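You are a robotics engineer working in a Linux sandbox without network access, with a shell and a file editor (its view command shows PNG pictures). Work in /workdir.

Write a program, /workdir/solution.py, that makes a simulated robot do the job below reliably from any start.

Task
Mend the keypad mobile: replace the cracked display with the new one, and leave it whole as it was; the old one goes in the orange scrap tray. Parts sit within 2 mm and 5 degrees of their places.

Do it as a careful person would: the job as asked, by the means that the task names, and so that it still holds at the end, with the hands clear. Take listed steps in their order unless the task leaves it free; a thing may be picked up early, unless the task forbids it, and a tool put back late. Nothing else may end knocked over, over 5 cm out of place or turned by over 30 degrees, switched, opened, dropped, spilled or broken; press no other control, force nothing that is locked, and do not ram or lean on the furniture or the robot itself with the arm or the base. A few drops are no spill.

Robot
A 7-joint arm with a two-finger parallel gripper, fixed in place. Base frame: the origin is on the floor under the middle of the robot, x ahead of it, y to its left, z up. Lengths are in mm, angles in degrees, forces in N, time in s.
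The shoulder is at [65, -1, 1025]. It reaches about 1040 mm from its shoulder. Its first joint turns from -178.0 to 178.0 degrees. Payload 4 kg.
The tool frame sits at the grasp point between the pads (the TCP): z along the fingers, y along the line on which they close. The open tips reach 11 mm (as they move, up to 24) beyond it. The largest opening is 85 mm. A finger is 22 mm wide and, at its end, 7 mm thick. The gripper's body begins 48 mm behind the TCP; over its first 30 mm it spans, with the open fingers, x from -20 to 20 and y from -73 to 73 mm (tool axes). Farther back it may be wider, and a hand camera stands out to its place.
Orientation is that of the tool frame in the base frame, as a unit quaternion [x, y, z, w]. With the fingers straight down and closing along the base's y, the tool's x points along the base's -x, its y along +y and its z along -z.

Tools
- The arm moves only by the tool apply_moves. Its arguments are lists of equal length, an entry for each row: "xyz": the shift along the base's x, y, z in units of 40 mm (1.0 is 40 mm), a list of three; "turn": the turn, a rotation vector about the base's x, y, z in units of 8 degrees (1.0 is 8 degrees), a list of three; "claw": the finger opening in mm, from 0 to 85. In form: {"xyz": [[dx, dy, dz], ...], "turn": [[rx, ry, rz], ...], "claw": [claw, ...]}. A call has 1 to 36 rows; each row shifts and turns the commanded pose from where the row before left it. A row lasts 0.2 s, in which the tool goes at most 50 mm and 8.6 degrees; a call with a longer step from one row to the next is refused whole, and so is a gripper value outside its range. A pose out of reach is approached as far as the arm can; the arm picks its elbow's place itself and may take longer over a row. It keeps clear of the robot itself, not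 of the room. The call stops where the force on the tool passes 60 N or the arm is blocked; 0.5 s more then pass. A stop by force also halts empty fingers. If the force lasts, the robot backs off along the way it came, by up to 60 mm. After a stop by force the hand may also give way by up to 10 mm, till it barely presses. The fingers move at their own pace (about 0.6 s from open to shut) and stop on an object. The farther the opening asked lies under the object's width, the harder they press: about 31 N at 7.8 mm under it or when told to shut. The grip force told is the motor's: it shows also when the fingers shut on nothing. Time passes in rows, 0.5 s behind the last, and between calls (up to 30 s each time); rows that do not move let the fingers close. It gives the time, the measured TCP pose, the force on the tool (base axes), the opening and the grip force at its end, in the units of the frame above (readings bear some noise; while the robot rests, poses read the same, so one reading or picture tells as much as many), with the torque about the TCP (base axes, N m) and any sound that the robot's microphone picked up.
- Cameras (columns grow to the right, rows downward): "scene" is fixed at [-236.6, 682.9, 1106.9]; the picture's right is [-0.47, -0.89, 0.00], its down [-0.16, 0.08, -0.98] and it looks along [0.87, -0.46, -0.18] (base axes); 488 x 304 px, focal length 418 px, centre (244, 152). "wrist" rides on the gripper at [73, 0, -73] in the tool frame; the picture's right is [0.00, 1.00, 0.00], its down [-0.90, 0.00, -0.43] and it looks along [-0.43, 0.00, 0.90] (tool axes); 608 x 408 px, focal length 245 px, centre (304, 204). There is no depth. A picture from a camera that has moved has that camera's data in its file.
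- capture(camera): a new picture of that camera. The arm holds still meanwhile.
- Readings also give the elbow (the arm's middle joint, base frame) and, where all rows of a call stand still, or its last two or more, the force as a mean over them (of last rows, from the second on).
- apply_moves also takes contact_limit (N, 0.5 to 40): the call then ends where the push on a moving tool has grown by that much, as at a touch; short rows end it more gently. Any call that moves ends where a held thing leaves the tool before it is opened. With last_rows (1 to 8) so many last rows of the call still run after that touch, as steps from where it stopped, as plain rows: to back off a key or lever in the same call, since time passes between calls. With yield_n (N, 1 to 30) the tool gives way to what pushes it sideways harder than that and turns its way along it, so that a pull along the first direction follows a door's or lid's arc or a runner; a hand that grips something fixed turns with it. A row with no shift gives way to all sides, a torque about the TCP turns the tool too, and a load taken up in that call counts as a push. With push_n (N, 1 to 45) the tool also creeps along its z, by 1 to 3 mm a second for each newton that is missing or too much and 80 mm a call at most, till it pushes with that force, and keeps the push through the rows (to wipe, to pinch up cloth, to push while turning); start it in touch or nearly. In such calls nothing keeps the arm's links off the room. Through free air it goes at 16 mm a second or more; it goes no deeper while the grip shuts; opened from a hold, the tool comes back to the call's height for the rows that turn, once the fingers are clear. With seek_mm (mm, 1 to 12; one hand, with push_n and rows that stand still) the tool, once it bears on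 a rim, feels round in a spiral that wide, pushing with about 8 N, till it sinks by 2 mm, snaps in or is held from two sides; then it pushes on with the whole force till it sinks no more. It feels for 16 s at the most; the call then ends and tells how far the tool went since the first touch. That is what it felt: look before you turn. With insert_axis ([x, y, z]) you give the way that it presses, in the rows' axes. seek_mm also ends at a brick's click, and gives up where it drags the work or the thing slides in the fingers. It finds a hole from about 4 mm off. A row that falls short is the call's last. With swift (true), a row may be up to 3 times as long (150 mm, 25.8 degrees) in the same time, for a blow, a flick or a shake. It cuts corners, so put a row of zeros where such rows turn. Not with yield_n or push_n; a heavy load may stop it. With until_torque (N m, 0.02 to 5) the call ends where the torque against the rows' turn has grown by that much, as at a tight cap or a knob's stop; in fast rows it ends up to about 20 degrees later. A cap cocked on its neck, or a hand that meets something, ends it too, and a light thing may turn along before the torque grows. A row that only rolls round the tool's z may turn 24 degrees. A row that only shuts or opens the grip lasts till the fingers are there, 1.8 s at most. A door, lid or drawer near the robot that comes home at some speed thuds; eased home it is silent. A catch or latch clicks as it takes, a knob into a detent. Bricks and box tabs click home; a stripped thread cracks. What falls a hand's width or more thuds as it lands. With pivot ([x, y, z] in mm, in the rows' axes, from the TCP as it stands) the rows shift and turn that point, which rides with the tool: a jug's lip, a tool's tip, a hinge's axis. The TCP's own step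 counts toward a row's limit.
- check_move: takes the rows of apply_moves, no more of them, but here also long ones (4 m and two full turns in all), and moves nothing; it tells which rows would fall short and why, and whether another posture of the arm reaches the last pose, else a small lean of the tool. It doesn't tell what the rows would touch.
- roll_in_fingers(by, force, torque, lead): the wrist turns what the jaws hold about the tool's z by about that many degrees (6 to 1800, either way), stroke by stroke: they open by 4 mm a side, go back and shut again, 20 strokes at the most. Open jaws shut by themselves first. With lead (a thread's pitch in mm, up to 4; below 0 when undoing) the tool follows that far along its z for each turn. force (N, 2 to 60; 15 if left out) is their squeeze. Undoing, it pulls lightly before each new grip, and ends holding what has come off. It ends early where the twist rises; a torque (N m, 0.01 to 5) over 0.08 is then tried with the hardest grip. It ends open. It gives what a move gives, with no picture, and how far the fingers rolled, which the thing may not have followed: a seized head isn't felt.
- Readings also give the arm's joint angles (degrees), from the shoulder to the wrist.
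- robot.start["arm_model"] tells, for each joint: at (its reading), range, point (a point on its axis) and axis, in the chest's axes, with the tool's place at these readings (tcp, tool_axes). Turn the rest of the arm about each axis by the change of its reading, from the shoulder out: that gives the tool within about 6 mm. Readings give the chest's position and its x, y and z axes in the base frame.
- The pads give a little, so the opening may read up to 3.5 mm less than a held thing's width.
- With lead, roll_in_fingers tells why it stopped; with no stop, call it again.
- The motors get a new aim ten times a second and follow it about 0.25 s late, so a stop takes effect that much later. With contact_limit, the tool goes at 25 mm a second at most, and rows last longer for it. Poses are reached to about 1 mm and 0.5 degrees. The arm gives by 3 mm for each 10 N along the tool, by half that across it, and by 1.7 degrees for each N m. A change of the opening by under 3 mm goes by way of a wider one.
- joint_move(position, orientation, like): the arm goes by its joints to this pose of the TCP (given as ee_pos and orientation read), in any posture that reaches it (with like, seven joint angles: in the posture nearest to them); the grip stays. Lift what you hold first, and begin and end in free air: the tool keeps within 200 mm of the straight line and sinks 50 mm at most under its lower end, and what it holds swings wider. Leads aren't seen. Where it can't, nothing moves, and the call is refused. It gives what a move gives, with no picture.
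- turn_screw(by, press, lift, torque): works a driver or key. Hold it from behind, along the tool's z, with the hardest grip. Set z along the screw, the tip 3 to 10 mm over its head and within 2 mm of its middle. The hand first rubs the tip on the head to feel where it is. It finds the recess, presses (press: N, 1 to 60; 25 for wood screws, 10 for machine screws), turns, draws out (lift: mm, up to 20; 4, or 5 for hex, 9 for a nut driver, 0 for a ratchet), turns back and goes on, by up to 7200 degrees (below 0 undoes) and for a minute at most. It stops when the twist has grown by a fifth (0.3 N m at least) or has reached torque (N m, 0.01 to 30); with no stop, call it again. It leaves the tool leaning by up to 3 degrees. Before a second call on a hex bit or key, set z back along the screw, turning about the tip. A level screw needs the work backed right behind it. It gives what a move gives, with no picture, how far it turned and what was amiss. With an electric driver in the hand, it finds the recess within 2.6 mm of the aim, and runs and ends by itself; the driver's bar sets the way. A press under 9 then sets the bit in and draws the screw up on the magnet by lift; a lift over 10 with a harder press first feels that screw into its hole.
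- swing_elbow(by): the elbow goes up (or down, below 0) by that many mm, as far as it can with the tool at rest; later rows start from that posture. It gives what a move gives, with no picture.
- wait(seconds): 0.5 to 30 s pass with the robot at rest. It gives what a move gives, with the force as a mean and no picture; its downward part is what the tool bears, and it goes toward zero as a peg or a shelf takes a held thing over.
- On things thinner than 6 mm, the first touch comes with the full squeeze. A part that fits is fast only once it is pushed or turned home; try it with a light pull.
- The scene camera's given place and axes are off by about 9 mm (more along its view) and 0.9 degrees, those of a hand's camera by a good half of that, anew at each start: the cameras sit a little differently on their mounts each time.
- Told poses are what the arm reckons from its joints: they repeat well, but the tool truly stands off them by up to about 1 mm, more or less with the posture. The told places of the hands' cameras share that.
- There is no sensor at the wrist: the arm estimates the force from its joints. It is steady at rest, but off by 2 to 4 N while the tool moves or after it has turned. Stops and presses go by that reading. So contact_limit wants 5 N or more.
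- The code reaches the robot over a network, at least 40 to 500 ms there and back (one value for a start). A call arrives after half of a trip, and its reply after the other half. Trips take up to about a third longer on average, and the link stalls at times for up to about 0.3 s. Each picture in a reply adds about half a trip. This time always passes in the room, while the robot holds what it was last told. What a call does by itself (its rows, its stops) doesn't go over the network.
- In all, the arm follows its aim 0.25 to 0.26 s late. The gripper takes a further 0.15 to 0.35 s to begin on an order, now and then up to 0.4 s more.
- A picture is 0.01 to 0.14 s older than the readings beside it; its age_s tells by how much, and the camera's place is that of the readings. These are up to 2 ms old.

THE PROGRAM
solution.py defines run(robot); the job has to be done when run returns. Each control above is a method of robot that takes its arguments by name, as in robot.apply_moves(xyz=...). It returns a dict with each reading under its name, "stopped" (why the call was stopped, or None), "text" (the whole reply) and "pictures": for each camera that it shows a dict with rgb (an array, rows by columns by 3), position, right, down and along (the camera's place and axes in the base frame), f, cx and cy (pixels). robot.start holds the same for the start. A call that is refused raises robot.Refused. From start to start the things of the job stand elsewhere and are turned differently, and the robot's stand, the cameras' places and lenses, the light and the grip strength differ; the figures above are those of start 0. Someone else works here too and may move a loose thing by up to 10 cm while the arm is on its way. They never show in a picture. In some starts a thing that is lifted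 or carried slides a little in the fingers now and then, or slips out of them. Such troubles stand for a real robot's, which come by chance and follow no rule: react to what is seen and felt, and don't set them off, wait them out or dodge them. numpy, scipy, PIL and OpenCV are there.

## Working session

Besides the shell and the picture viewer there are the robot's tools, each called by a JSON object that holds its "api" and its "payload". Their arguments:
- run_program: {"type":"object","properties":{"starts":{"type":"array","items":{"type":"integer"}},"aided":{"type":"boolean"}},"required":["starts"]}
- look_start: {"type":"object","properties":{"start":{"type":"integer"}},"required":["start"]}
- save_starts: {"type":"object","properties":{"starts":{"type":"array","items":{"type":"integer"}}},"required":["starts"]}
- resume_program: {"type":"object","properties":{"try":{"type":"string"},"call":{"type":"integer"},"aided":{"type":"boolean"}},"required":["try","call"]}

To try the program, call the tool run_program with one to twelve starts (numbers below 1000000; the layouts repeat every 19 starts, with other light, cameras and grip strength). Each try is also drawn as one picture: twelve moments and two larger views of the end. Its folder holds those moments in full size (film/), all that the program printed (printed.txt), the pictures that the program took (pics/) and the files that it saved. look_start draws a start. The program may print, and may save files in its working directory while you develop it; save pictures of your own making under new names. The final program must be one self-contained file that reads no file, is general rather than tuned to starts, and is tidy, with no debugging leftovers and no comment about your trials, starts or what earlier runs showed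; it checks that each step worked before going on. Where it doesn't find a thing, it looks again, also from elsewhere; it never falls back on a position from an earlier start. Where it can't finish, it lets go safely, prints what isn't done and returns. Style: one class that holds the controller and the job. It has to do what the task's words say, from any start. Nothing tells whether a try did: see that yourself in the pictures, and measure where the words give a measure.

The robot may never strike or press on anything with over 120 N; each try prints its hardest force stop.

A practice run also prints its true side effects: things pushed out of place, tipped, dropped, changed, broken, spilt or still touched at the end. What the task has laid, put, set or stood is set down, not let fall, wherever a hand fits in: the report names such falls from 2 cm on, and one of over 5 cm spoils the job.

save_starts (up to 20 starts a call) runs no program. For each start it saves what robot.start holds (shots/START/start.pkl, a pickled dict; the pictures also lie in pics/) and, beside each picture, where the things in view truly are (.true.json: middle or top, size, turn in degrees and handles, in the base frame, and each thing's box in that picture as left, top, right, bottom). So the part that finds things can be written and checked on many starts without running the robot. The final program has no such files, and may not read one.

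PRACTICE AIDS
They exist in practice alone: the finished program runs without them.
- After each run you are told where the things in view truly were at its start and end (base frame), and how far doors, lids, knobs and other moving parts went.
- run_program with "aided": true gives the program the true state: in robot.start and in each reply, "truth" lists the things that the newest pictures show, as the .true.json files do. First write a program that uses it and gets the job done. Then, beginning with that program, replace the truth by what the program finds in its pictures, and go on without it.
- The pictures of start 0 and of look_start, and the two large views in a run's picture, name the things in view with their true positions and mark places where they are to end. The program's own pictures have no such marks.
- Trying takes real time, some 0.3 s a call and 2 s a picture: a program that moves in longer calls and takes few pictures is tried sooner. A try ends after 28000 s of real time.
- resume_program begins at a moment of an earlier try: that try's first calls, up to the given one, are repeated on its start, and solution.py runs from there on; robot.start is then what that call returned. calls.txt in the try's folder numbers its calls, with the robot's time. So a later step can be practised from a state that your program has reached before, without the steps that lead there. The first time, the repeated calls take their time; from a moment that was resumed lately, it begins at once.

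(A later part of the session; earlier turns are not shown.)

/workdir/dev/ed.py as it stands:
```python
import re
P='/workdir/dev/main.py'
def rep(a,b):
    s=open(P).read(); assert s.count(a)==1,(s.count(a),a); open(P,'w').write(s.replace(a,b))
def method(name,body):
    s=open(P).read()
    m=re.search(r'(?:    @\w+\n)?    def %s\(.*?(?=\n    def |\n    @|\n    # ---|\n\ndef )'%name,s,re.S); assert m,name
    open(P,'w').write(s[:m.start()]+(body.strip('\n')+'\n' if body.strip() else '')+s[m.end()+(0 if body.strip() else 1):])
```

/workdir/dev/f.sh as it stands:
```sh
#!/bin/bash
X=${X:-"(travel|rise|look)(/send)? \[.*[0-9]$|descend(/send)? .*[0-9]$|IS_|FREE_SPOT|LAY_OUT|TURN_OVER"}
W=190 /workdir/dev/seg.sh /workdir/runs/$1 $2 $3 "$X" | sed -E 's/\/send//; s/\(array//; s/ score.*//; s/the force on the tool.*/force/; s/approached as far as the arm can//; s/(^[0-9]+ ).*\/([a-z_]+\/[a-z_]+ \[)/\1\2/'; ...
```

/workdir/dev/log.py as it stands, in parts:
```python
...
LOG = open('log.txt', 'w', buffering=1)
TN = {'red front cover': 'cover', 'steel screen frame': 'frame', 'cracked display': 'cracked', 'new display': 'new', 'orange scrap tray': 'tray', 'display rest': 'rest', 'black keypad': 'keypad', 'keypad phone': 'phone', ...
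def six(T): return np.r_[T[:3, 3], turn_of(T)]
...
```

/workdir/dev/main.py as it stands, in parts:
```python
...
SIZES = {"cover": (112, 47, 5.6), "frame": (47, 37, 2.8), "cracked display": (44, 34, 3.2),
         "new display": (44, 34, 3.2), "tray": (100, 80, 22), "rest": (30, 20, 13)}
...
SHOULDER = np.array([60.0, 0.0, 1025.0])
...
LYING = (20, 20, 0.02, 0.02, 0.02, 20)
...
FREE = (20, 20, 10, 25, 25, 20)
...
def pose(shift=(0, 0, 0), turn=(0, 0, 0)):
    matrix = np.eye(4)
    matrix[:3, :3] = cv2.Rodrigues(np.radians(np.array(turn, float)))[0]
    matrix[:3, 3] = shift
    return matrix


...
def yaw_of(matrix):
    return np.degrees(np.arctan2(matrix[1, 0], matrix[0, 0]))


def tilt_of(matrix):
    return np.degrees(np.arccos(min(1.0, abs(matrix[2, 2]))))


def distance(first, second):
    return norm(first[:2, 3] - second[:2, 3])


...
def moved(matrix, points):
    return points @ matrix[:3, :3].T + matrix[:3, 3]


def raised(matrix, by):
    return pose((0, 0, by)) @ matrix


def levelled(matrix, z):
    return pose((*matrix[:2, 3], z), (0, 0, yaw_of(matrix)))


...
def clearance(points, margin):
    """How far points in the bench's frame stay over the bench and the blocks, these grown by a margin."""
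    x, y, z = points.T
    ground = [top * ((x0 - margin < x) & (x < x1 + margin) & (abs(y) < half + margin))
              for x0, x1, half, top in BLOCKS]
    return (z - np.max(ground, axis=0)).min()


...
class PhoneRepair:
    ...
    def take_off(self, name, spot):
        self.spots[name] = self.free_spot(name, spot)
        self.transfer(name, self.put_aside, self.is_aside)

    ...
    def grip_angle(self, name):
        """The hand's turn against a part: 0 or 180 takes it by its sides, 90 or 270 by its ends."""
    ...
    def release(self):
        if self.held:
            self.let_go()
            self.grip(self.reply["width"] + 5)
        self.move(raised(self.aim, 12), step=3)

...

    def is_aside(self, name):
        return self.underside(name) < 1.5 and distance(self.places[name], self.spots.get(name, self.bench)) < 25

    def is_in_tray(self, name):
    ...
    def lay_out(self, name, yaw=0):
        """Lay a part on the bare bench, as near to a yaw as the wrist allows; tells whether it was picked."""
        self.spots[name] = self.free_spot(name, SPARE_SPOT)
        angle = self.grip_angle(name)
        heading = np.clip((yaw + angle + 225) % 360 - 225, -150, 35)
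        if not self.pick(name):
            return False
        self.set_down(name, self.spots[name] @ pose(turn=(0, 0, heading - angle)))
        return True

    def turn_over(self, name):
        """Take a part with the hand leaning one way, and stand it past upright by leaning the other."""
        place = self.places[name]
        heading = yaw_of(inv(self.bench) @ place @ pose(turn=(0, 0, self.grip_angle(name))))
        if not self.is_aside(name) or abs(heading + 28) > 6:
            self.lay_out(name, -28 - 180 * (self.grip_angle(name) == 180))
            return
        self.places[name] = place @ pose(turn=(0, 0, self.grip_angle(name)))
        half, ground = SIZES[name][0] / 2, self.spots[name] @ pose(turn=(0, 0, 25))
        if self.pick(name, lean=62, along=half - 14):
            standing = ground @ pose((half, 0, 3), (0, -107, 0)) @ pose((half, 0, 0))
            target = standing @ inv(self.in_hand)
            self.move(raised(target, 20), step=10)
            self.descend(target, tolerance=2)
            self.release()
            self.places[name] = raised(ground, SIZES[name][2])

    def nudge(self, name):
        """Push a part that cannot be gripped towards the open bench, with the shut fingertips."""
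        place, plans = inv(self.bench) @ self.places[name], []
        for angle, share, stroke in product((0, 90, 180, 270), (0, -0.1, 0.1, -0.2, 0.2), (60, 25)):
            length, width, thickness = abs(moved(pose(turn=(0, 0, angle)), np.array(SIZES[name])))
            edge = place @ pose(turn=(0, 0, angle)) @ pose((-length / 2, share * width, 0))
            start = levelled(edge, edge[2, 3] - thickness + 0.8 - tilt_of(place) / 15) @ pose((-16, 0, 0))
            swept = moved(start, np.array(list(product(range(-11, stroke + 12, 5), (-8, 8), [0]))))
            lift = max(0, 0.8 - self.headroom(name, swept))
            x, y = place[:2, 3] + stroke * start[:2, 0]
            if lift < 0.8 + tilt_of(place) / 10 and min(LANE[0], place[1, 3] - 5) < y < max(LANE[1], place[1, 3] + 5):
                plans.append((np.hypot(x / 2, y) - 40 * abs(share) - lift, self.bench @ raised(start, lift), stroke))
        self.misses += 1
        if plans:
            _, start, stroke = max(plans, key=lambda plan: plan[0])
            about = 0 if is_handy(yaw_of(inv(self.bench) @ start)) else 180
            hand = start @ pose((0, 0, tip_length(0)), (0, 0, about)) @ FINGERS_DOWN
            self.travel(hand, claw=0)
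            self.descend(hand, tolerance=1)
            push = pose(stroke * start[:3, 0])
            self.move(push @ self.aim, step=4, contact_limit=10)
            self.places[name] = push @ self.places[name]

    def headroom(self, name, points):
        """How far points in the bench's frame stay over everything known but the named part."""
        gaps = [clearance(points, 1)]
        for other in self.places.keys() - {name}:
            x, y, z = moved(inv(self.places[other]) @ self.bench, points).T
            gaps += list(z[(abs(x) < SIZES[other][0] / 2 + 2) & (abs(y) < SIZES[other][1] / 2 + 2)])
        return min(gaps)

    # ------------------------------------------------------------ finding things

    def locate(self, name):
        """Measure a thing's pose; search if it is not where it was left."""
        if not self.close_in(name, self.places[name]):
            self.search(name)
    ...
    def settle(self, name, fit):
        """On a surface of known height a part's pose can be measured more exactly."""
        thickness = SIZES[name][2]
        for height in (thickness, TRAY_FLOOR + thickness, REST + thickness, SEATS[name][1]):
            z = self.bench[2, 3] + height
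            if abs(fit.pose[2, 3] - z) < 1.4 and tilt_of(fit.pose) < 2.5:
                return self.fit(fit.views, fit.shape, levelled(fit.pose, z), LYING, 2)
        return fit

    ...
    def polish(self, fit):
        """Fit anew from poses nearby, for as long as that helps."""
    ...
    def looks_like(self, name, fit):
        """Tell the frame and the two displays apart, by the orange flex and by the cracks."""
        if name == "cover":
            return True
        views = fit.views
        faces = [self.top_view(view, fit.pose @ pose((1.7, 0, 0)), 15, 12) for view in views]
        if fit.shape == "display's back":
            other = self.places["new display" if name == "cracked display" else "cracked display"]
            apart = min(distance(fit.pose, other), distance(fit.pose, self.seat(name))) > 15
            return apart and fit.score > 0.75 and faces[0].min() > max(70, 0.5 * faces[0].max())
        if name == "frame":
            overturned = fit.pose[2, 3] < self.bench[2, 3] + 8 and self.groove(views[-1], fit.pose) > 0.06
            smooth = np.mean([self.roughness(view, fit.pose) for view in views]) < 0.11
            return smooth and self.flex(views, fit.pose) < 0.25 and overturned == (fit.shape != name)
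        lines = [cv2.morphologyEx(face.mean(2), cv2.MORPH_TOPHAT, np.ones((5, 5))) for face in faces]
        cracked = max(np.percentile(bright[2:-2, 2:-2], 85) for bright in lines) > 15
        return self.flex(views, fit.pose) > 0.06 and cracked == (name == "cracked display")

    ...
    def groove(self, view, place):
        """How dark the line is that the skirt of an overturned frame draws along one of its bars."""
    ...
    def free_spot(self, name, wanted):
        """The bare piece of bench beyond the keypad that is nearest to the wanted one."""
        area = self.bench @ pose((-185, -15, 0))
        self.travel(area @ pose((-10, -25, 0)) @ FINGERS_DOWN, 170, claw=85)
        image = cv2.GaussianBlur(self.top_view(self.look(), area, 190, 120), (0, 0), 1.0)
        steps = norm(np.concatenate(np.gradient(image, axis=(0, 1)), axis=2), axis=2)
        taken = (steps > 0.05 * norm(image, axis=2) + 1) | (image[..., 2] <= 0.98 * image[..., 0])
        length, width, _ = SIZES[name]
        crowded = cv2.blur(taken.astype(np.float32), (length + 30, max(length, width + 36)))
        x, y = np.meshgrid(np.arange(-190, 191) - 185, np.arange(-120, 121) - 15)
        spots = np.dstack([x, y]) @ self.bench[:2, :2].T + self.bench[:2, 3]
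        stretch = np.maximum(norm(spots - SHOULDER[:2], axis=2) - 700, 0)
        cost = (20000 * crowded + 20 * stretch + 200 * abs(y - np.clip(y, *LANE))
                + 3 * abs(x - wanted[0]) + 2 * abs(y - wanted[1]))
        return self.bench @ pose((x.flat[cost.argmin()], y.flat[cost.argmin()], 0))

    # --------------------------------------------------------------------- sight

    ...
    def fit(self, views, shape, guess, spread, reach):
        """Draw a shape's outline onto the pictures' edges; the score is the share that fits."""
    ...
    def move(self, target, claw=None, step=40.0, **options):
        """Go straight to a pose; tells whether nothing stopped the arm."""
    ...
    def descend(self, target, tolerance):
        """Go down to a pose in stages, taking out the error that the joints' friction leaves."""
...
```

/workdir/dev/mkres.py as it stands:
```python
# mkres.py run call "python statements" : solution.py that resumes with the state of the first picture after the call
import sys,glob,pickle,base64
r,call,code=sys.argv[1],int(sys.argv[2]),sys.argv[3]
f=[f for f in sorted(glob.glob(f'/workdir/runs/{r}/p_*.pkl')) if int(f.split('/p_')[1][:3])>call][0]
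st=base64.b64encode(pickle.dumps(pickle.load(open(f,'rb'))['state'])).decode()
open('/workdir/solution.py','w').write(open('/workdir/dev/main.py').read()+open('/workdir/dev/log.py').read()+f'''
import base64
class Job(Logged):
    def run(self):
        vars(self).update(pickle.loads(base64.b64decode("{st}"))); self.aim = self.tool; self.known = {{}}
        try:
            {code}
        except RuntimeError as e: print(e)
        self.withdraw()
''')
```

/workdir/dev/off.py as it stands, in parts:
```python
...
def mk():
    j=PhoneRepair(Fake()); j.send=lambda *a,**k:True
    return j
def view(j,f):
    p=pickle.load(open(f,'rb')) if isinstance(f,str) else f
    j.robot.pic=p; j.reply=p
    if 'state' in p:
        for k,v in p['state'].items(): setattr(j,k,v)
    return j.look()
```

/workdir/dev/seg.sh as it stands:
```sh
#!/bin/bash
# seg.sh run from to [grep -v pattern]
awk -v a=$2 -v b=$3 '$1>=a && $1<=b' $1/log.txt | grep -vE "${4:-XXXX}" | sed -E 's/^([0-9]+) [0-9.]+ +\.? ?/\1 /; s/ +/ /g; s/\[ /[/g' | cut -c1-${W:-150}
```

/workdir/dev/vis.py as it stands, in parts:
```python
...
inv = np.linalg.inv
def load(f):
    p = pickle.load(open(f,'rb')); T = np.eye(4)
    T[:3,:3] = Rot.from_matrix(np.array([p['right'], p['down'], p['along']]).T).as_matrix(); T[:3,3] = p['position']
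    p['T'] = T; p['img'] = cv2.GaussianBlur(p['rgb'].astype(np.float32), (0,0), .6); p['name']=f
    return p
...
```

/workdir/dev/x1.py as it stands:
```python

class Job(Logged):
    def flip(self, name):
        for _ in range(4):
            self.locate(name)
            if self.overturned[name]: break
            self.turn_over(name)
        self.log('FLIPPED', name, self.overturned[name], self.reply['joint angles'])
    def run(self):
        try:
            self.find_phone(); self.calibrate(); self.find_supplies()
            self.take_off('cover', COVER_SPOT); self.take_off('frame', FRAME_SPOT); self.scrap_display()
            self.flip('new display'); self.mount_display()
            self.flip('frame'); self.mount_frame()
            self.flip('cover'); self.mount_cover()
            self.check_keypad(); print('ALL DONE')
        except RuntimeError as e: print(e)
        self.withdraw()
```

```bash
cd /workdir && grep -E "TRUE frame|NUDGE|PICK frame|TURN_OVER frame|FREE_SPOT frame|MAKE_FAST|heard|FLIPPED" runs/030_start132/log.txt | sed -E 's/\(array//; s/ score.*//' | sed -n 8,60p | cut -c1-130
```

```text
216 291.9 FLIPPED new display True [69.5, 52.8, 1.9, 57.7, -1.9, 69.5, 92.0]
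253 347.3       TRUE frame [-126.0  -15.0    1.2] yaw 0.0 tilt 0 [800.0, 803.0]
279 379.7       TRUE frame [-125.3  -15.7    1.2] yaw 1.0 tilt 0 [800.0, 803.0]
348 462.2 FREE_SPOT frame -> [-143.0  -66.0    0.0    0.0    0.0   -0.0]
357 475.7 PICK frame -> True
364 486.6 TURN_OVER frame -> None
368 489.7       TRUE frame [-143.6  -65.2    1.2] yaw -28.0 tilt 0 [800.0, 803.0]
382 508.6 PICK frame -> True
387 518.0 TURN_OVER frame -> None
390 520.9       TRUE frame [-147.2  -67.4    1.2] yaw 204.0 tilt 180 [800.0, 803.0]
393 523.5 FLIPPED frame True [72.1, 52.7, 7.7, 58.2, -6.4, 69.4, 94.4]
399 541.3 MAKE_FAST frame -> False
402 544.4 FREE_SPOT frame -> [-143.0   -4.0    0.0    0.0    0.0   -0.0]
411 557.8 PICK frame -> True
419 570.5 TURN_OVER frame -> None
423 574.1       TRUE frame [-143.0   -3.7    1.2] yaw 152.0 tilt 180 [800.0, 803.0]
426 576.6 MAKE_FAST frame -> False
429 593.7 FREE_SPOT frame -> [-143.0  -67.0    0.0    0.0    0.0   -0.0]
436 603.9 PICK frame -> False
440 607.6       TRUE frame [-142.3   -0.2    1.2] yaw 151.0 tilt 180 [800.0, 803.0]
443 610.2 MAKE_FAST frame -> False
446 626.8 FREE_SPOT frame -> [-143.0  -66.0    0.0    0.0    0.0   -0.0]
453 637.6 PICK frame -> False
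457 641.2       TRUE frame [-140.9    2.7    1.2] yaw 150.0 tilt 180 [800.0, 803.0]
460 643.6 MAKE_FAST frame -> False
465 669.2 NUDGE frame -> None
469 675.2       TRUE frame [-145.8   -5.1    1.2] yaw 151.0 tilt 180 [800.0, 803.0]
478 693.7 MAKE_FAST frame -> False
481 710.2 FREE_SPOT frame -> [-143.0  -66.0    0.0    0.0    0.0   -0.0]
489 723.6 PICK frame -> False
493 729.5       TRUE frame [-143.7   -5.8    1.2] yaw 151.0 tilt 180 [800.0, 803.0]
496 731.9 MAKE_FAST frame -> False
499 747.6 FREE_SPOT frame -> [-143.0  -66.0    0.0    0.0    0.0   -0.0]
507 761.0 PICK frame -> False
514 769.5 MAKE_FAST frame -> False
519 794.8 NUDGE frame -> None
532 818.9 MAKE_FAST frame -> False
535 836.4 FREE_SPOT frame -> [-120.0   15.0    0.0    0.0    0.0   -0.0]
544 849.1 PICK frame -> False
551 855.7 MAKE_FAST frame -> False
554 872.1 FREE_SPOT frame -> [-122.0   15.0    0.0    0.0    0.0   -0.0]
565 886.6 PICK frame -> False
569 890.2       TRUE frame [-147.2   -8.0    1.2] yaw 148.0 tilt 180 [800.0, 803.0]
572 892.6 MAKE_FAST frame -> False
578 920.8 NUDGE frame -> None
583 929.4       TRUE frame [-171.2  -60.3    1.2] yaw 150.0 tilt 180 [800.0, 803.0]
586 931.8 MAKE_FAST frame -> False
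589 944.9 FREE_SPOT frame -> [-150.0    5.0    0.0    0.0    0.0   -0.0]
595 955.9 PICK frame -> False
603 965.4 MAKE_FAST frame -> False
606 977.6 FREE_SPOT frame -> [-150.0    5.0    0.0    0.0    0.0   -0.0]
611 987.8 PICK frame -> False
618 995.9 MAKE_FAST frame -> False
```

```bash
cd /workdir && dev/f.sh 030_start132 419 456 | cut -c1-150; grep "DETECT frame" runs/030_start132/log.txt | sed -E 's/\(array//; s/ score.*//' | awk '$1>385' | head -22 | cut -c1-130; dev/f.sh 030_start131 637 656 | cut -c1-150;  dev/f.sh 030_start131 700 711 | cut -c1-150
```

```text
419 set_down/release [-143.6 -4.1 33.5 0.0 0.0 -28.1] F [-0.8 1.2 0.3] w 41.2 0.1
423 TRUE frame [-143.0 -3.7 1.2] yaw 152.0 tilt 180 [800.0, 803.0]
426 DETECT frame -> ([-143.3, -4.5, 3.2, -4.9, -3.8, 151.6]), 'frame', 0.73)
426 MAKE_FAST frame -> False
429 PLAN_GRASP frame -> [-144.6 -5.0 21.6 43.1 171.0 4.3]
434 lay_out/pick [-144.7 -5.1 23.8 2.6 -3.7 -28.3] F [0.5 -1.9 2.8] w 44.8 0.7
435 pick/grip [-145.7 -4.6 25.0 2.9 -3.6 -28.2] F [-0.6 -2.3 4.9] w 31.7 1.2
436 pick/grip [-145.7 -4.6 25.0 2.9 -3.4 -28.0] F [0.3 -1.0 0.3] w 44.5 0.1
436 PICK frame -> False
440 TRUE frame [-142.3 -0.2 1.2] yaw 151.0 tilt 180 [800.0, 803.0]
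443 DETECT frame -> ([-142.1, -1.1, 3.4, -3.2, -4.8, 151.1]), 'frame', 0.77)
443 MAKE_FAST frame -> False
446 PLAN_GRASP frame -> [-143.2 -2.0 21.7 44.1 172.0 5.4]
451 lay_out/pick [-143.4 -1.8 23.9 3.5 -2.4 -28.9] F [1.4 -1.0 3.3] w 44.8 0.4
452 pick/grip [-144.0 -1.6 24.8 3.5 -2.2 -28.7] F [1.0 -1.1 4.0] w 30.8 0.8
453 pick/grip [-143.9 -1.7 24.7 3.4 -2.1 -28.7] F [1.1 -0.4 -0.5] w 43.6 0.0
453 PICK frame -> False

393 523.5 DETECT frame -> ([-147.7,  -67.9,    3.6,    2.4,    0.5, -155.9]), "frame's back", 0.88)
399 541.3 DETECT frame -> ([-147.6,  -67.8,    3.7,    1.7,   -0.7, -156.0]), "frame's back", 0.87)
426 576.6 DETECT frame -> ([-143.3,   -4.5,    3.2,   -4.9,   -3.8,  151.6]), 'frame', 0.73)
443 610.2 DETECT frame -> ([-142.1,   -1.1,    3.4,   -3.2,   -4.8,  151.1]), 'frame', 0.77)
460 643.6 DETECT frame -> ([-140.2,    2.1,    3.3,   -2.3,   -4.7,  150.3]), 'frame', 0.75)
472 677.8 DETECT frame -> ([-145.2,   -6.0,    1.5,    0.3,   -0.1,  150.5]), 'frame', 0.72)
478 693.7 DETECT frame -> ([-145.3,   -5.7,    2.6,   -5.1,    1.6,  150.6]), 'frame', 0.75)
496 731.9 DETECT frame -> ([-144.4,   -6.3,    1.9,   -9.8,    1.4,  150.3]), 'frame', 0.71)
514 769.5 DETECT frame -> ([-144.2,   -6.5,    3.4,   -3.1,   -3.8,  150.5]), 'frame', 0.78)
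526 803.0 DETECT frame -> ([-149.9,  -16.0,    2.8,   -2.7,   -6.4,  149.9]), 'frame', 0.68)
532 818.9 DETECT frame -> ([-150.0,  -15.9,    3.0,   -3.7,   -4.5,  150.0]), 'frame', 0.76)
551 855.7 DETECT frame -> ([-149.6,  -13.5,    3.5,   -3.1,   -3.9,  149.7]), 'frame', 0.78)
572 892.6 DETECT frame -> ([-147.2,   -9.2,    1.8,    1.2,    2.5,  147.4]), 'frame', 0.8)
586 931.8 DETECT frame -> ([-171.1,  -61.1,    2.7,   -3.6,   -5.1,  149.9]), 'frame', 0.76)
603 965.4 DETECT frame -> ([-170.9,  -60.9,    2.6,   -3.0,   -6.9,  150.1]), 'frame', 0.77)
618 995.9 DETECT frame -> ([-171.0,  -61.0,    3.0,   -5.2,   -2.3,  150.1]), 'frame', 0.74)
630 1019.7 DETECT frame -> ([-175.3,  -58.6,    3.6,   -1.7,   -1.2,  151.8]), "frame's back", 0.87)
636 1036.5 DETECT frame -> ([-175.2,  -58.7,    3.2,   -4.5,   -3.2,  151.6]), 'frame', 0.74)
667 1088.9 DETECT frame -> ([-146.2,    0.6,    3.0,    0.5,   -2.7,   29.8]), "frame's back", 0.81)
697 1137.1 DETECT frame -> ([-150.2,  -65.5,    3.0,   -1.0,   -4.0,  -28.0]), 'frame', 0.85)
782 1253.7 DETECT frame -> ([25.3,  2.7, 46.0, -5.5, 29.3, -3.3]), 'frame', 0.65)
796 1294.6 DETECT frame -> ([26.8,  0.8, 29.6,  0.1, -0.5, -0.6]), 'frame', 0.63)
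637 DETECT cover -> ([-256.6, 15.2, 6.3, -0.5, -1.7, 152.5]), "cover's back", 0.89)
637 MAKE_FAST cover -> False
637 PLAN_GRASP cover -> [-202.2 -12.9 19.4 -28.2 -115.4 -17.0]
642 turn_over/pick [-201.7 -13.1 19.5 15.0 60.6 -24.9] F [-0.2 -0.2 2.2] w 54.4 0.5
643 pick/grip [-202.2 -13.4 20.2 15.1 60.8 -24.8] F [0.0 0.4 3.2] w 46.7 13.9
644 turn_over/pick [-202.0 -12.5 26.2 15.2 60.7 -24.8] F [0.1 -1.4 -1.6] w 46.7 14.2
646 PICK cover -> True
647 mount_cover/turn_over [-249.8 17.8 130.7 9.8 -44.4 24.1] F [7.8 -0.4 3.3] w 46.7 14.7
652 release/grip [-250.3 18.4 113.0 9.7 -44.8 23.6] F [-0.0 -0.8 -1.0] w 52.5 0.1
653 turn_over/release [-250.0 18.4 120.3 9.5 -44.3 23.8] F [0.4 0.2 -2.5] w 52.5 0.0
656 TRUE cover [-157.7 32.7 3.3] yaw 181.0 tilt 180 [800.0, 806.0]

700 pick/grip [-96.3 -74.4 20.3 14.9 60.5 -24.9] F [1.6 1.0 3.0] w 46.7 14.2
701 turn_over/pick [-96.2 -74.9 26.9 14.9 60.4 -24.9] F [-0.5 -0.8 -0.7] w 46.7 13.6
703 PICK cover -> True
704 mount_cover/turn_over [-143.5 -41.8 131.9 9.8 -44.5 23.5] F [8.1 -1.3 2.7] w 46.7 13.3
707 release/grip [-143.8 -42.6 112.8 9.9 -44.5 23.9] F [-0.1 -0.4 1.7] w 52.5 0.0
708 turn_over/release [-144.2 -42.7 125.0 9.9 -44.5 23.9] F [-0.1 -0.5 -1.2] w 52.5 0.1
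711 TRUE cover [-70.7 -11.9 20.3] yaw 200.0 tilt 162 [800.0, 839.0]
```

```bash
cd /workdir && cat dev/off.py; sed -n 1,40p dev/t24.py; nproc
```

```text
import sys,pickle,glob,time
sys.path.insert(0,'/workdir/dev')
from main import *
from vis import centre
np.set_printoptions(precision=2, suppress=True, linewidth=200)
def six(T): return np.r_[T[:3,3],turn_of(T)]
class Fake:
    start={'ee_pos':[0,0,0],'orientation':[0,1,0,0]}
    def capture(s,camera): return {'pictures':{'wrist':s.pic}}
def mk():
    j=PhoneRepair(Fake()); j.send=lambda *a,**k:True
    return j
def view(j,f):
    p=pickle.load(open(f,'rb')) if isinstance(f,str) else f
    j.robot.pic=p; j.reply=p
    if 'state' in p:
        for k,v in p['state'].items(): setattr(j,k,v)
    return j.look()
from off import *
import multiprocessing as mp
cv2.setNumThreads(1)
H=pickle.load(open('hard.pkl','rb'))
R='/workdir/runs/019_start28/p_%d_inspect.pkl'
H+=[(R%a,R%(a+3),'frame',dict(centre=[316,387,814],yaw=-51,tilt=42)) for a in (238,244)]
def one(c):
    a,b,name,t=c; j=mk(); vs=[view(j,a),view(j,b)]; t0=time.time()
    near=levelled(j.tool@FINGERS_DOWN,810)@pose(turn=(0,0,77)); h=int(j.tool[2,3]-800)
    j.places['new display']=j.places['cracked display']=pose()
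    F=j.detect(vs,name,near,h); o=[]; good=None
    for k,f in enumerate(F[:3]):
        c=(f.pose@pose((0,0,-SIZES[name][2]/2)))[:3,3]-t['centre']; dy=(yaw_of(f.pose)-t['yaw']+180)%360-180
        if norm(c)<8 and good is None: good=k
        o.append(f"[{f.score:.2f}/{len(f.views)}{'b' if f.shape!=name else ''} "+(f"e{norm(c):.1f} y{dy:.0f} t{tilt_of(f.pose)-min(t['tilt'],180-t['tilt']):.0f}]" if norm(c)<8 else f"X{(inv(j.bench)@f.pose)[:3,3].round().astype(int)} t{tilt_of(f.pose):.0f}]"))
        if k==0: fine=norm(c)<2.2 and abs(dy)<4 and abs(tilt_of(f.pose)-min(t['tilt'],180-t['tilt']))<5
    return (good==0 and fine), f"{b[14:-12]} {name[:5]} h{h} t{t['tilt']} -> {good} {' '.join(o[:(2 if good is None else good+1)])} {time.time()-t0:.0f}s", time.time()-t0
if __name__=='__main__':
    C=[c for c in H if re.search(sys.argv[1],c[1]+c[2])]; n=0; T=0
    with mp.Pool(2) as p:
        for ok,s,dt in p.imap(one,C):
            n+=ok; T+=dt
            if not ok or len(sys.argv)>2: print(s,flush=True)
    print(n,'of',len(C),T/len(C))
2
```

```bash
cd /workdir && python dev/mkres.py 030_start131 636 'self.claw = 42.5; self.held=None; self.look(); self.grip(52.5); self.look(); self.move(raised(self.aim, 12), step=3); self.look(); self.robot.capture(camera="scene"); self.bench=None' && sed -n 646,654p runs/030_start131/calls.txt; grep -E "^65[0-3] " runs/030_start131/log.txt | cut -c1-120
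```

```text
646 893.0 s apply_moves
647 894.6 s apply_moves
648 895.6 s apply_moves
649 896.5 s apply_moves
650 897.5 s apply_moves
651 899.5 s apply_moves
652 901.2 s apply_moves
653 903.3 s apply_moves
654 904.3 s apply_moves
650 896.5    . turn_over/descend [-249.6   18.1  113.3    9.7  -44.6   23.8] F [-0.4 -0.2  4.6] w 46.7 14.6
651 897.5    . turn_over/descend [-250.2   18.6  113.0    9.8  -44.7   23.6] F [ 0.4 -1.1  6.1] w 46.7 15.0
652 899.5    . turn_over/release/grip [-250.3   18.4  113.0    9.7  -44.8   23.6] F [-0.0 -0.8 -1.0] w 52.5 0.1
653 901.2    . turn_over/release [-250.0   18.4  120.3    9.5  -44.3   23.8] F [ 0.4  0.2 -2.5] w 52.5 0.0
653 901.2 TURN_OVER cover -> None
```

```bash
cd /workdir/dev && cat > e.py <<'EOF'
from ed import *
rep('''            standing = ground @ pose((half, 0, 3), (0, -107, 0)) @ pose((half, 0, 0))
            target = standing @ inv(self.in_hand)
            self.move(raised(target, 20), step=10)
            self.descend(target, tolerance=2)
            self.release()
''','''            for lift, angle in ((20, -90), (-0.5, -90), (-0.5, -107)):
                standing = ground @ pose((half, 0, lift), (0, angle, 0)) @ pose((half, 0, 0))
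                self.move(standing @ inv(self.in_hand), step=5)
            self.release()
''')
rep('''abs(fit.pose[2, 3] - z) < 1.4 and tilt_of(fit.pose) < 2.5:''','''abs(fit.pose[2, 3] - z) < 1.4 and tilt_of(fit.pose) < (10 if height == thickness else 2.5):''')
EOF
python e.py; cat > t30.py <<'EOF'
from off import *
import os
rows=[]
for d in sorted(glob.glob('/workdir/runs/0[123]*')):
    fs=sorted(glob.glob(d+'/p_*_inspect.pkl'),key=lambda f:int(f.split('/p_')[1].split('_')[0])); n=0
    for a,b in zip(fs[::2],fs[1::2]):
        p=pickle.load(open(b,'rb'))
        t=[t for t in p.get('truth') or [] if t['name']=='steel screen frame']
        if not t or t[0]['centre'][2]>802: continue
        t=t[0]
        if norm(np.subtract(t['centre'],p['ee_pos'])[:2])>12 or p['ee_pos'][2]>870: continue
        back=t['tilt']>90
        if not back:
            n+=1
            if n>3: continue
        j=mk()
        try: vs=[view(j,a),view(j,b)]
        except Exception as e: continue
        g=pose((*t['centre'][:2],j.bench[2,3]+2.8),(0,0,t['yaw']))
        r=[]
        for sh in ('frame',"frame's back"):
            f=max((j.fit(vs,sh,g@pose(turn=(0,0,k)),FREE,4) for k in (0,180)),key=lambda f:f.score); f=j.polish(f)
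            l=j.fit(vs,sh,levelled(f.pose,g[2,3]),LYING,2)
            r+=[f.score,l.score,j.groove(vs[1],f.pose),j.groove(vs[0],f.pose),j.groove(vs[1],l.pose),j.groove(vs[0],l.pose)]
        rows.append((b[14:-12],back,r))
pickle.dump(rows,open('fb.pkl','wb'))
for b in (0,1):
    A=np.array([r for _,k,r in rows if k==b]); print(b,len(A)); A=np.c_[A,A[:,6]-A[:,0],A[:,7]-A[:,1]]
    print(np.percentile(A,[0,5,50,95,100],axis=0))
EOF
python t30.py
```

```text
0 138
[[ 0.69  0.7   0.    0.    0.    0.    0.69  0.64  0.    0.    0.    0.   -0.04 -0.16]
 [ 0.8   0.81  0.    0.    0.    0.    0.79  0.74  0.    0.    0.    0.   -0.03 -0.12]
 [ 0.89  0.9   0.    0.    0.    0.    0.89  0.85  0.    0.    0.    0.   -0.   -0.05]
 [ 0.94  0.95  0.01  0.02  0.01  0.02  0.93  0.92  0.01  0.02  0.01  0.02  0.03  0.03]
 [ 0.95  0.96  0.01  0.03  0.01  0.03  0.95  0.95  0.01  0.03  0.01  0.03  0.04  0.05]]
1 26
[[ 0.73  0.66  0.02  0.    0.03  0.    0.8   0.78  0.03  0.    0.03  0.   -0.01  0.01]
 [ 0.74  0.68  0.02  0.    0.03  0.    0.8   0.78  0.03  0.    0.03  0.   -0.01  0.02]
 [ 0.77  0.74  0.07  0.02  0.07  0.02  0.85  0.87  0.07  0.02  0.07  0.02  0.06  0.11]
 [ 0.85  0.87  0.34  0.15  0.32  0.15  0.9   0.92  0.34  0.16  0.33  0.16  0.11  0.18]
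 [ 0.85  0.89  0.39  0.25  0.34  0.16  0.91  0.92  0.37  0.23  0.39  0.25  0.11  0.19]]
```

```bash
cd /workdir/dev && python -c "
import pickle,numpy as np
np.set_printoptions(precision=3,suppress=True,linewidth=200)
R=pickle.load(open('fb.pkl','rb'))
for b in (0,1):
    A=np.array([r for _,k,r in R if k==b])
    s=slice(-10,None) if not b else slice(0,26)
    print(np.sort(A[:,2])[s]); print(np.sort(A[:,8])[s]); print(np.sort(A[:,8]+0.3*(A[:,7]-A[:,1]))[s])
print(len({n.split('/')[0].split('start')[1] for n,k,r in R if not k}))
"
```

```text
[0.006 0.006 0.007 0.007 0.007 0.007 0.008 0.008 0.009 0.01 ]
[0.01  0.01  0.01  0.011 0.011 0.012 0.012 0.012 0.013 0.014]
[0.015 0.015 0.016 0.016 0.018 0.018 0.019 0.019 0.024 0.025]
[0.022 0.023 0.024 0.024 0.027 0.028 0.028 0.032 0.035 0.037 0.037 0.048 0.071 0.072 0.094 0.132 0.16  0.165 0.216 0.223 0.235 0.29  0.299 0.309 0.355 0.389]
[0.027 0.028 0.031 0.032 0.032 0.033 0.035 0.035 0.036 0.038 0.038 0.049 0.071 0.071 0.113 0.116 0.117 0.206 0.23  0.285 0.294 0.311 0.314 0.329 0.342 0.37 ]
[0.055 0.064 0.076 0.079 0.08  0.082 0.085 0.085 0.085 0.086 0.087 0.093 0.094 0.115 0.125 0.135 0.151 0.213 0.254 0.315 0.32  0.327 0.332 0.347 0.348 0.411]
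37
```

```bash
cd /workdir/dev && cat > e.py <<'EOF'
from ed import *
rep('''self.bench[2, 3] + 8 and self.groove(views[-1], fit.pose) > 0.06''','''self.bench[2, 3] + 5 and self.groove(views[-1], fit.pose) > 0.021''')
EOF
python e.py; cd ..; cat dev/main.py dev/log.py dev/x1.py > solution.py
```

```text
(no output)
```

{"api": "run_program", "payload": {"starts": [131,132,133,134], "aided": true}}

```text
start 131: the program ran to its end; ended at 1045 s after 750 calls; force stops 0; side effects: none; picture: runs/031_start131/film.png
truly, at the start (base frame, mm): new display middle [637.0, 261.0, 815.0], turned -43.0 degrees; keypad phone middle [541.0, 428.0, 821.0], turned -45.0 degrees; black keypad middle [522.0, 447.0, 827.0], turned -45.0 degrees; red front cover middle [541.0, 428.0, 827.0], turned -45.0 degrees; cracked display middle [559.0, 409.0, 826.0], turned -45.0 degrees; scrap top [750.0, 212.0, 804.0], turned -45.0 degrees
truly, at the end (base frame, mm): new display middle [559.0, 409.0, 826.0], turned -45.0 degrees; keypad phone middle [541.0, 428.0, 821.0], turned -45.0 degrees; black keypad middle [522.0, 447.0, 827.0], turned -45.0 degrees; red front cover middle [541.0, 428.0, 827.0], turned -45.0 degrees; cracked display middle [747.0, 213.0, 806.0], turned -45.0 degrees; scrap top [748.0, 212.0, 804.0], turned -45.0 degrees; keypad phone leaflet middle [656.0, 541.0, 933.0], turned -46.0 degrees; display rest middle [637.0, 261.0, 806.0], turned -43.0 degrees; orange scrap tray middle [748.0, 212.0, 811.0], turned -45.0 degrees; screen warmer middle [820.0, 665.0, 839.0], turned 135.0 degrees; warmer plug middle [898.0, 375.0, 844.0], turned 135.0 degrees; warmer cord middle [930.0, 476.0, 817.0]
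ALL DONE

start 132: the program ran to its end; ended at 1146 s after 900 calls; force stops 0; side effects: none; picture: runs/031_start132/film.png
truly, at the start (base frame, mm): new display middle [540.0, 389.0, 815.0], turned -28.0 degrees; keypad phone middle [435.0, 534.0, 821.0], turned -45.0 degrees; black keypad middle [416.0, 553.0, 827.0], turned -45.0 degrees; red front cover middle [435.0, 534.0, 827.0], turned -45.0 degrees; cracked display middle [453.0, 515.0, 826.0], turned -45.0 degrees; scrap top [643.0, 318.0, 804.0], turned -45.0 degrees
truly, at the end (base frame, mm): new display middle [343.0, 647.0, 804.0], turned 108.0 degrees; keypad phone middle [435.0, 534.0, 821.0], turned -45.0 degrees; black keypad middle [416.0, 553.0, 827.0], turned -45.0 degrees; steel screen frame middle [337.0, 611.0, 801.0], turned -43.0 degrees; red front cover middle [239.0, 677.0, 803.0], turned -45.0 degrees; cracked display middle [644.0, 321.0, 806.0], turned -45.0 degrees; scrap top [646.0, 320.0, 804.0], turned -45.0 degrees; keypad phone leaflet middle [535.0, 653.0, 933.0], turned -46.0 degrees; display rest middle [540.0, 389.0, 806.0], turned -28.0 degrees
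truly, parts that move: glass cleaner trigger turns from 0 (shut) to 20 (open) degrees: -0 at the start, -0 to -0 on the way, -0 at the end
the new display could not be brought to its place

start 133: the program ran to its end; ended at 1124 s after 691 calls; force stops 0; side effects: none; picture: runs/031_start133/film.png
truly, at the start (base frame, mm): new display middle [605.0, 236.0, 815.0], turned -57.0 degrees; keypad phone middle [506.0, 392.0, 821.0], turned -45.0 degrees; black keypad middle [486.0, 412.0, 827.0], turned -45.0 degrees; red front cover middle [506.0, 392.0, 827.0], turned -45.0 degrees; cracked display middle [524.0, 374.0, 826.0], turned -45.0 degrees; scrap top [714.0, 177.0, 804.0], turned -45.0 degrees; display rest middle [605.0, 236.0, 806.0], turned -57.0 degrees
truly, at the end (base frame, mm): new display middle [524.0, 374.0, 826.0], turned -45.0 degrees; keypad phone middle [506.0, 392.0, 821.0], turned -45.0 degrees; black keypad middle [486.0, 412.0, 827.0], turned -45.0 degrees; red front cover middle [506.0, 392.0, 827.0], turned -45.0 degrees; cracked display middle [714.0, 177.0, 806.0], turned -45.0 degrees; scrap top [713.0, 177.0, 804.0], turned -45.0 degrees; keypad phone leaflet middle [618.0, 505.0, 933.0], turned -45.0 degrees; display rest middle [605.0, 236.0, 806.0], turned -57.0 degrees; orange scrap tray middle [713.0, 177.0, 811.0], turned -45.0 degrees; screen warmer middle [785.0, 629.0, 839.0], turned 135.0 degrees; warmer plug middle [863.0, 339.0, 844.0], turned 135.0 degrees; warmer cord middle [895.0, 441.0, 817.0]
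ALL DONE

start 134: the program ran to its end; ended at 755 s after 627 calls; force stops 0; side effects: none; picture: runs/031_start134/film.png
truly, at the start (base frame, mm): new display middle [539.0, 265.0, 815.0], turned -62.0 degrees; keypad phone middle [435.0, 392.0, 821.0], turned -45.0 degrees; black keypad middle [416.0, 412.0, 827.0], turned -45.0 degrees; red front cover middle [435.0, 392.0, 827.0], turned -45.0 degrees; cracked display middle [453.0, 374.0, 826.0], turned -45.0 degrees; scrap top [643.0, 177.0, 804.0], turned -45.0 degrees; display rest middle [539.0, 265.0, 806.0], turned -62.0 degrees; keypad phone leaflet middle [547.0, 505.0, 933.0], turned -45.0 degrees; orange scrap tray middle [643.0, 177.0, 811.0], turned -45.0 degrees
truly, at the end (base frame, mm): new display middle [453.0, 374.0, 826.0], turned -45.0 degrees; keypad phone middle [435.0, 392.0, 821.0], turned -45.0 degrees; black keypad middle [416.0, 412.0, 827.0], turned -45.0 degrees; red front cover middle [435.0, 392.0, 827.0], turned -45.0 degrees; cracked display middle [643.0, 178.0, 806.0], turned -45.0 degrees; scrap top [643.0, 177.0, 804.0], turned -45.0 degrees; keypad phone leaflet middle [547.0, 505.0, 933.0], turned -45.0 degrees; display rest middle [539.0, 265.0, 806.0], turned -62.0 degrees; orange scrap tray middle [643.0, 177.0, 811.0], turned -45.0 degrees; screen warmer middle [714.0, 629.0, 839.0], turned 135.0 degrees
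truly, parts that move: glass cleaner trigger turns from 0 (shut) to 20 (open) degrees: -0 at the start, -0 to -0 on the way, -0 at the end
ALL DONE
```

```bash
cd /workdir && grep -E "TRUE (new|frame)|NUDGE|PICK new|TURN_OVER|FREE_SPOT new|FLIPPED" runs/031_start132/log.txt | sed -E 's/\(array//; s/ score.*//' | sed -n 5,62p | cut -c1-100; for s in 131 133 134; do grep -cE "TURN_OVER" runs/031_start$s/log.txt;  grep -cE "PICK.*False" runs/031_start$s/log.txt; done
```

```text
189 257.3 PICK new display -> True
196 270.7 TURN_OVER new display -> None
200 274.1       TRUE new [-141.7  -66.9    2.5] yaw -28.0 tilt 0 [800.0, 803.0]
213 291.1 PICK new display -> True
218 301.5 TURN_OVER new display -> None
222 305.4       TRUE new [-141.7  -65.5    2.5] yaw 206.0 tilt 180 [800.0, 803.0]
225 307.8 FLIPPED new display True [64.7, 53.0, -9.1, 58.2, 7.6, 69.0, 87.2]
234 316.1 FREE_SPOT new display -> [-145.0   15.0    0.0    0.0    0.0    0.0]
243 328.8 PICK new display -> True
250 340.1 TURN_OVER new display -> None
254 343.1       TRUE new [-145.1   15.8    4.5] yaw 153.0 tilt 176 [800.0, 807.0]
254 343.1       TRUE frame [-125.3  -15.3    1.5] yaw 1.0 tilt 0 [800.0, 803.0]
260 348.6 FREE_SPOT new display -> [-142.0  -67.0    0.0    0.0    0.0    0.0]
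269 361.4 PICK new display -> True
276 372.3 TURN_OVER new display -> None
280 375.8       TRUE new [-142.4  -66.2    2.5] yaw 152.0 tilt 180 [800.0, 803.0]
286 381.2 FREE_SPOT new display -> [-145.0   15.0    0.0    0.0    0.0    0.0]
295 394.1 PICK new display -> True
302 405.0 TURN_OVER new display -> None
306 408.5       TRUE new [-145.1   14.4    4.5] yaw 152.0 tilt 176 [800.0, 807.0]
312 414.2 FREE_SPOT new display -> [-142.0  -67.0    0.0    0.0    0.0    0.0]
321 427.3 PICK new display -> True
328 438.3 TURN_OVER new display -> None
338 447.1 FREE_SPOT new display -> [-145.0   15.0    0.0    0.0    0.0    0.0]
348 460.5 PICK new display -> True
355 471.2 TURN_OVER new display -> None
359 474.4       TRUE new [-145.8   15.1    4.5] yaw 152.0 tilt 176 [800.0, 807.0]
359 474.4       TRUE frame [-126.0  -16.0    1.5] yaw 1.0 tilt 0 [800.0, 803.0]
365 479.8 FREE_SPOT new display -> [-143.0  -67.0    0.0    0.0    0.0    0.0]
382 500.3 PICK new display -> True
389 511.1 TURN_OVER new display -> None
399 519.8 FREE_SPOT new display -> [-143.0   10.0    0.0    0.0    0.0    0.0]
408 532.9 PICK new display -> True
415 543.7 TURN_OVER new display -> None
419 546.6       TRUE new [-143.0   10.9    4.5] yaw 152.0 tilt 175 [800.0, 808.0]
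425 552.2 FREE_SPOT new display -> [-142.0  -67.0    0.0    0.0    0.0    0.0]
439 569.8 PICK new display -> True
446 580.7 TURN_OVER new display -> None
450 584.2       TRUE new [-141.7  -66.9    2.5] yaw 152.0 tilt 180 [800.0, 803.0]
456 589.5 FREE_SPOT new display -> [-145.0   15.0    0.0    0.0    0.0    0.0]
465 602.1 PICK new display -> True
472 612.8 TURN_OVER new display -> None
476 616.6       TRUE new [-145.8   15.1    4.5] yaw 152.0 tilt 176 [800.0, 807.0]
482 621.8 FREE_SPOT new display -> [-142.0  -67.0    0.0    0.0    0.0    0.0]
491 634.4 PICK new display -> True
498 645.2 TURN_OVER new display -> None
502 648.7       TRUE new [-143.1  -66.9    2.5] yaw 152.0 tilt 180 [800.0, 803.0]
502 648.7       TRUE frame [-126.7  -16.7    1.5] yaw 1.0 tilt 0 [800.0, 803.0]
508 654.1 FREE_SPOT new display -> [-144.0   15.0    0.0    0.0    0.0    0.0]
517 667.2 PICK new display -> True
524 678.2 TURN_OVER new display -> None
528 681.8       TRUE new [-143.7   15.8    4.5] yaw 153.0 tilt 176 [800.0, 807.0]
528 681.8       TRUE frame [-126.0  -16.0    1.5] yaw 1.0 tilt 0 [800.0, 803.0]
534 687.1 FREE_SPOT new display -> [-143.0  -67.0    0.0    0.0    0.0    0.0]
543 702.0 PICK new display -> True
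550 713.8 TURN_OVER new display -> None
560 722.9 FREE_SPOT new display -> [-145.0   15.0    0.0    0.0    0.0    0.0]
570 736.5 PICK new display -> True
14
0
13
3
13
1
```

```bash
cd /workdir && grep -E "DETECT new|ADJUST" runs/031_start132/log.txt | sed -E 's/\(array//; s/ score.*//' | sed -n 1,16p | cut -c1-150; grep -E "TRUE (new|frame|cover)|NUDGE|PICK|TURN_OVER|FLIPPED|DETECT fr" runs/031_start133/log.txt | sed -E 's/\(array//; s/ score.*//' | grep -B4 -A2 "PICK.*False" | cut -c1-120
```

```text
29 36.1 ADJUST -> 0.908957415565345 err [-2.4 -1.7  1.1  0.9  0.1  0.4  0.4] [434.6 533.3 798.0   0.0   0.0 -44.9]
37 48.7 ADJUST -> 0.907856093979442 err [-2.4 -1.1 -0.2  0.8  0.1  0.4  0.4] [434.5 533.3 799.5   0.0   0.0 -44.9]
43 54.7 DETECT new display -> ([175.8, -28.3,  17.6,  -1.9,  -3.2,  17.6]), 'new display', 0.75)
49 71.0 DETECT new display -> ([175.8, -28.6,  17.4,  -0.6,  -0.9,  17.4]), 'new display', 0.85)
172 233.9 DETECT new display -> ([176.1, -28.7,  16.9,   0.8,  -0.8,  17.5]), 'new display', 0.83)
203 276.5 DETECT new display -> ([-142.3,  -67.5,    4.3,    0.3,   -1.4,  -27.9]), 'new display', 0.91)
225 307.8 DETECT new display -> ([-140.9,  -66.4,    5.8,   -0.1,    2.9,   25.5]), "display's back", 0.89)
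231 313.0 DETECT new display -> ([-140.8,  -66.1,    5.6,   -1.2,    3.1,   25.6]), "display's back", 0.9)
257 345.6 DETECT new display -> ([-144.9,   14.9,    7.5,   -2.9,    1.8,  -27.3]), "display's back", 0.88)
283 378.2 DETECT new display -> ([-142.2,  -66.5,    5.6,    0.9,    3.2,  -28.1]), "display's back", 0.87)
309 411.0 DETECT new display -> ([-145.1,   14.2,    7.1,   -2.1,    1.5,  -27.9]), "display's back", 0.88)
335 444.2 DETECT new display -> ([-141.9,  -67.0,    5.4,    1.5,    2.7,  -27.4]), "display's back", 0.88)
362 476.9 DETECT new display -> ([-145.8,   14.1,    7.3,   -2.3,    1.6,  -28.3]), "display's back", 0.91)
396 516.9 DETECT new display -> ([-143.2,  -66.9,    5.4,    1.0,    3.0,  -27.9]), "display's back", 0.89)
422 549.1 DETECT new display -> ([-142.8,   10.6,    7.7,   -3.4,    1.8,  -27.9]), "display's back", 0.83)
453 586.6 DETECT new display -> ([-141.9,  -67.4,    5.5,    1.1,    2.6,  -27.8]), "display's back", 0.89)
245 388.6 TURN_OVER new display -> None
261 410.9 PICK new display -> True
266 421.9 TURN_OVER new display -> None
270 426.3       TRUE new [-77.0 -65.9   2.0] yaw 25.0 tilt 0 [800.0, 803.0]
277 436.9 PICK new display -> False
288 465.2 PICK new display -> False
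300 494.4 NUDGE new display -> None
304 498.4       TRUE new [-55.8 -61.6   2.0] yaw 19.0 tilt 0 [800.0, 803.0]
--
553 899.9 PICK cover -> True
558 913.4 TURN_OVER cover -> None
561 916.9       TRUE cover [-147.1  -45.7    3.0] yaw 205.0 tilt 180 [800.0, 806.0]
564 919.7 FLIPPED cover True [48.4, 44.7, -15.0, 76.9, 11.8, 60.3, 94.8]
580 953.6 PICK cover -> False
580 953.6 TURN_OVER cover -> None
584 957.7       TRUE cover [-149.4    3.1    3.0] yaw 204.0 tilt 180 [800.0, 806.0]
```

```bash
cd /workdir/dev && cat > e.py <<'EOF'
from ed import *
method('is_aside','''    def is_aside(self, name):
        return name in self.spots and distance(self.places[name], self.spots[name]) < 25
''')
rep('''        self.places[name] = place @ pose(turn=(0, 0, self.grip_angle(name)))
        half, ground''','''        self.places[name] = levelled(place, self.bench[2, 3] + SIZES[name][2])
        half, ground''')
rep('''        place = self.places[name]
        heading = yaw_of(inv(self.bench) @ place @ pose(turn=(0, 0, self.grip_angle(name))))
        if not self.is_aside(name) or abs(heading + 28) > 6:
            self.lay_out(name, -28 - 180 * (self.grip_angle(name) == 180))
            return
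''','''        angle = self.grip_angle(name)
        place = self.places[name] @ pose(turn=(0, 0, angle))
        if not self.is_aside(name) or angle % 180 or abs(yaw_of(inv(self.bench) @ place) + 28) > 6:
            self.lay_out(name, -28 - 180 * (angle == 180))
            return
''')
method('headroom','''    def headroom(self, name, points):
        """How far points in the bench's frame stay over everything known but the named part."""
        gaps = [clearance(points, 1)]
        for other in self.places.keys() - {name}:
            top = self.places[other][2, 3] - self.bench[2, 3]
            gaps += list(points[self.is_over(other, points, 2), 2] - top)
        return min(gaps)

    def is_over(self, name, points, margin):
        """Which points in the bench's frame lie within a thing's footprint, grown by a margin."""
        local = moved(inv(self.places[name]) @ self.bench, points)
        return (abs(local) < np.divide(SIZES[name], 2) + margin)[..., :2].all(-1)
''')
rep('''        length, width, _ = SIZES[name]
        crowded = cv2.blur(taken.astype(np.float32), (length + 30, max(length, width + 36)))
        x, y = np.meshgrid(np.arange(-190, 191) - 185, np.arange(-120, 121) - 15)
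        spots = np.dstack([x, y]) @ self.bench[:2, :2].T + self.bench[:2, 3]
        stretch = np.maximum(norm(spots - SHOULDER[:2], axis=2) - 700, 0)
''','''        x, y = np.meshgrid(np.arange(-190, 191) - 185, np.arange(-120, 121) - 15)
        spots = np.dstack([x, y, 0 * x])
        for known in self.places:
            taken[self.is_over(known, spots, 5)] = known != name
        length, width, _ = SIZES[name]
        crowded = cv2.blur(taken.astype(np.float32), (length + 30, max(length, width + 36)))
        stretch = np.maximum(norm((moved(self.bench, spots) - SHOULDER)[..., :2], axis=2) - 700, 0)
''')
EOF
python e.py; cd ..; cat dev/main.py dev/log.py dev/x1.py > solution.py; python -c "import solution"
```

```text
(no output)
```

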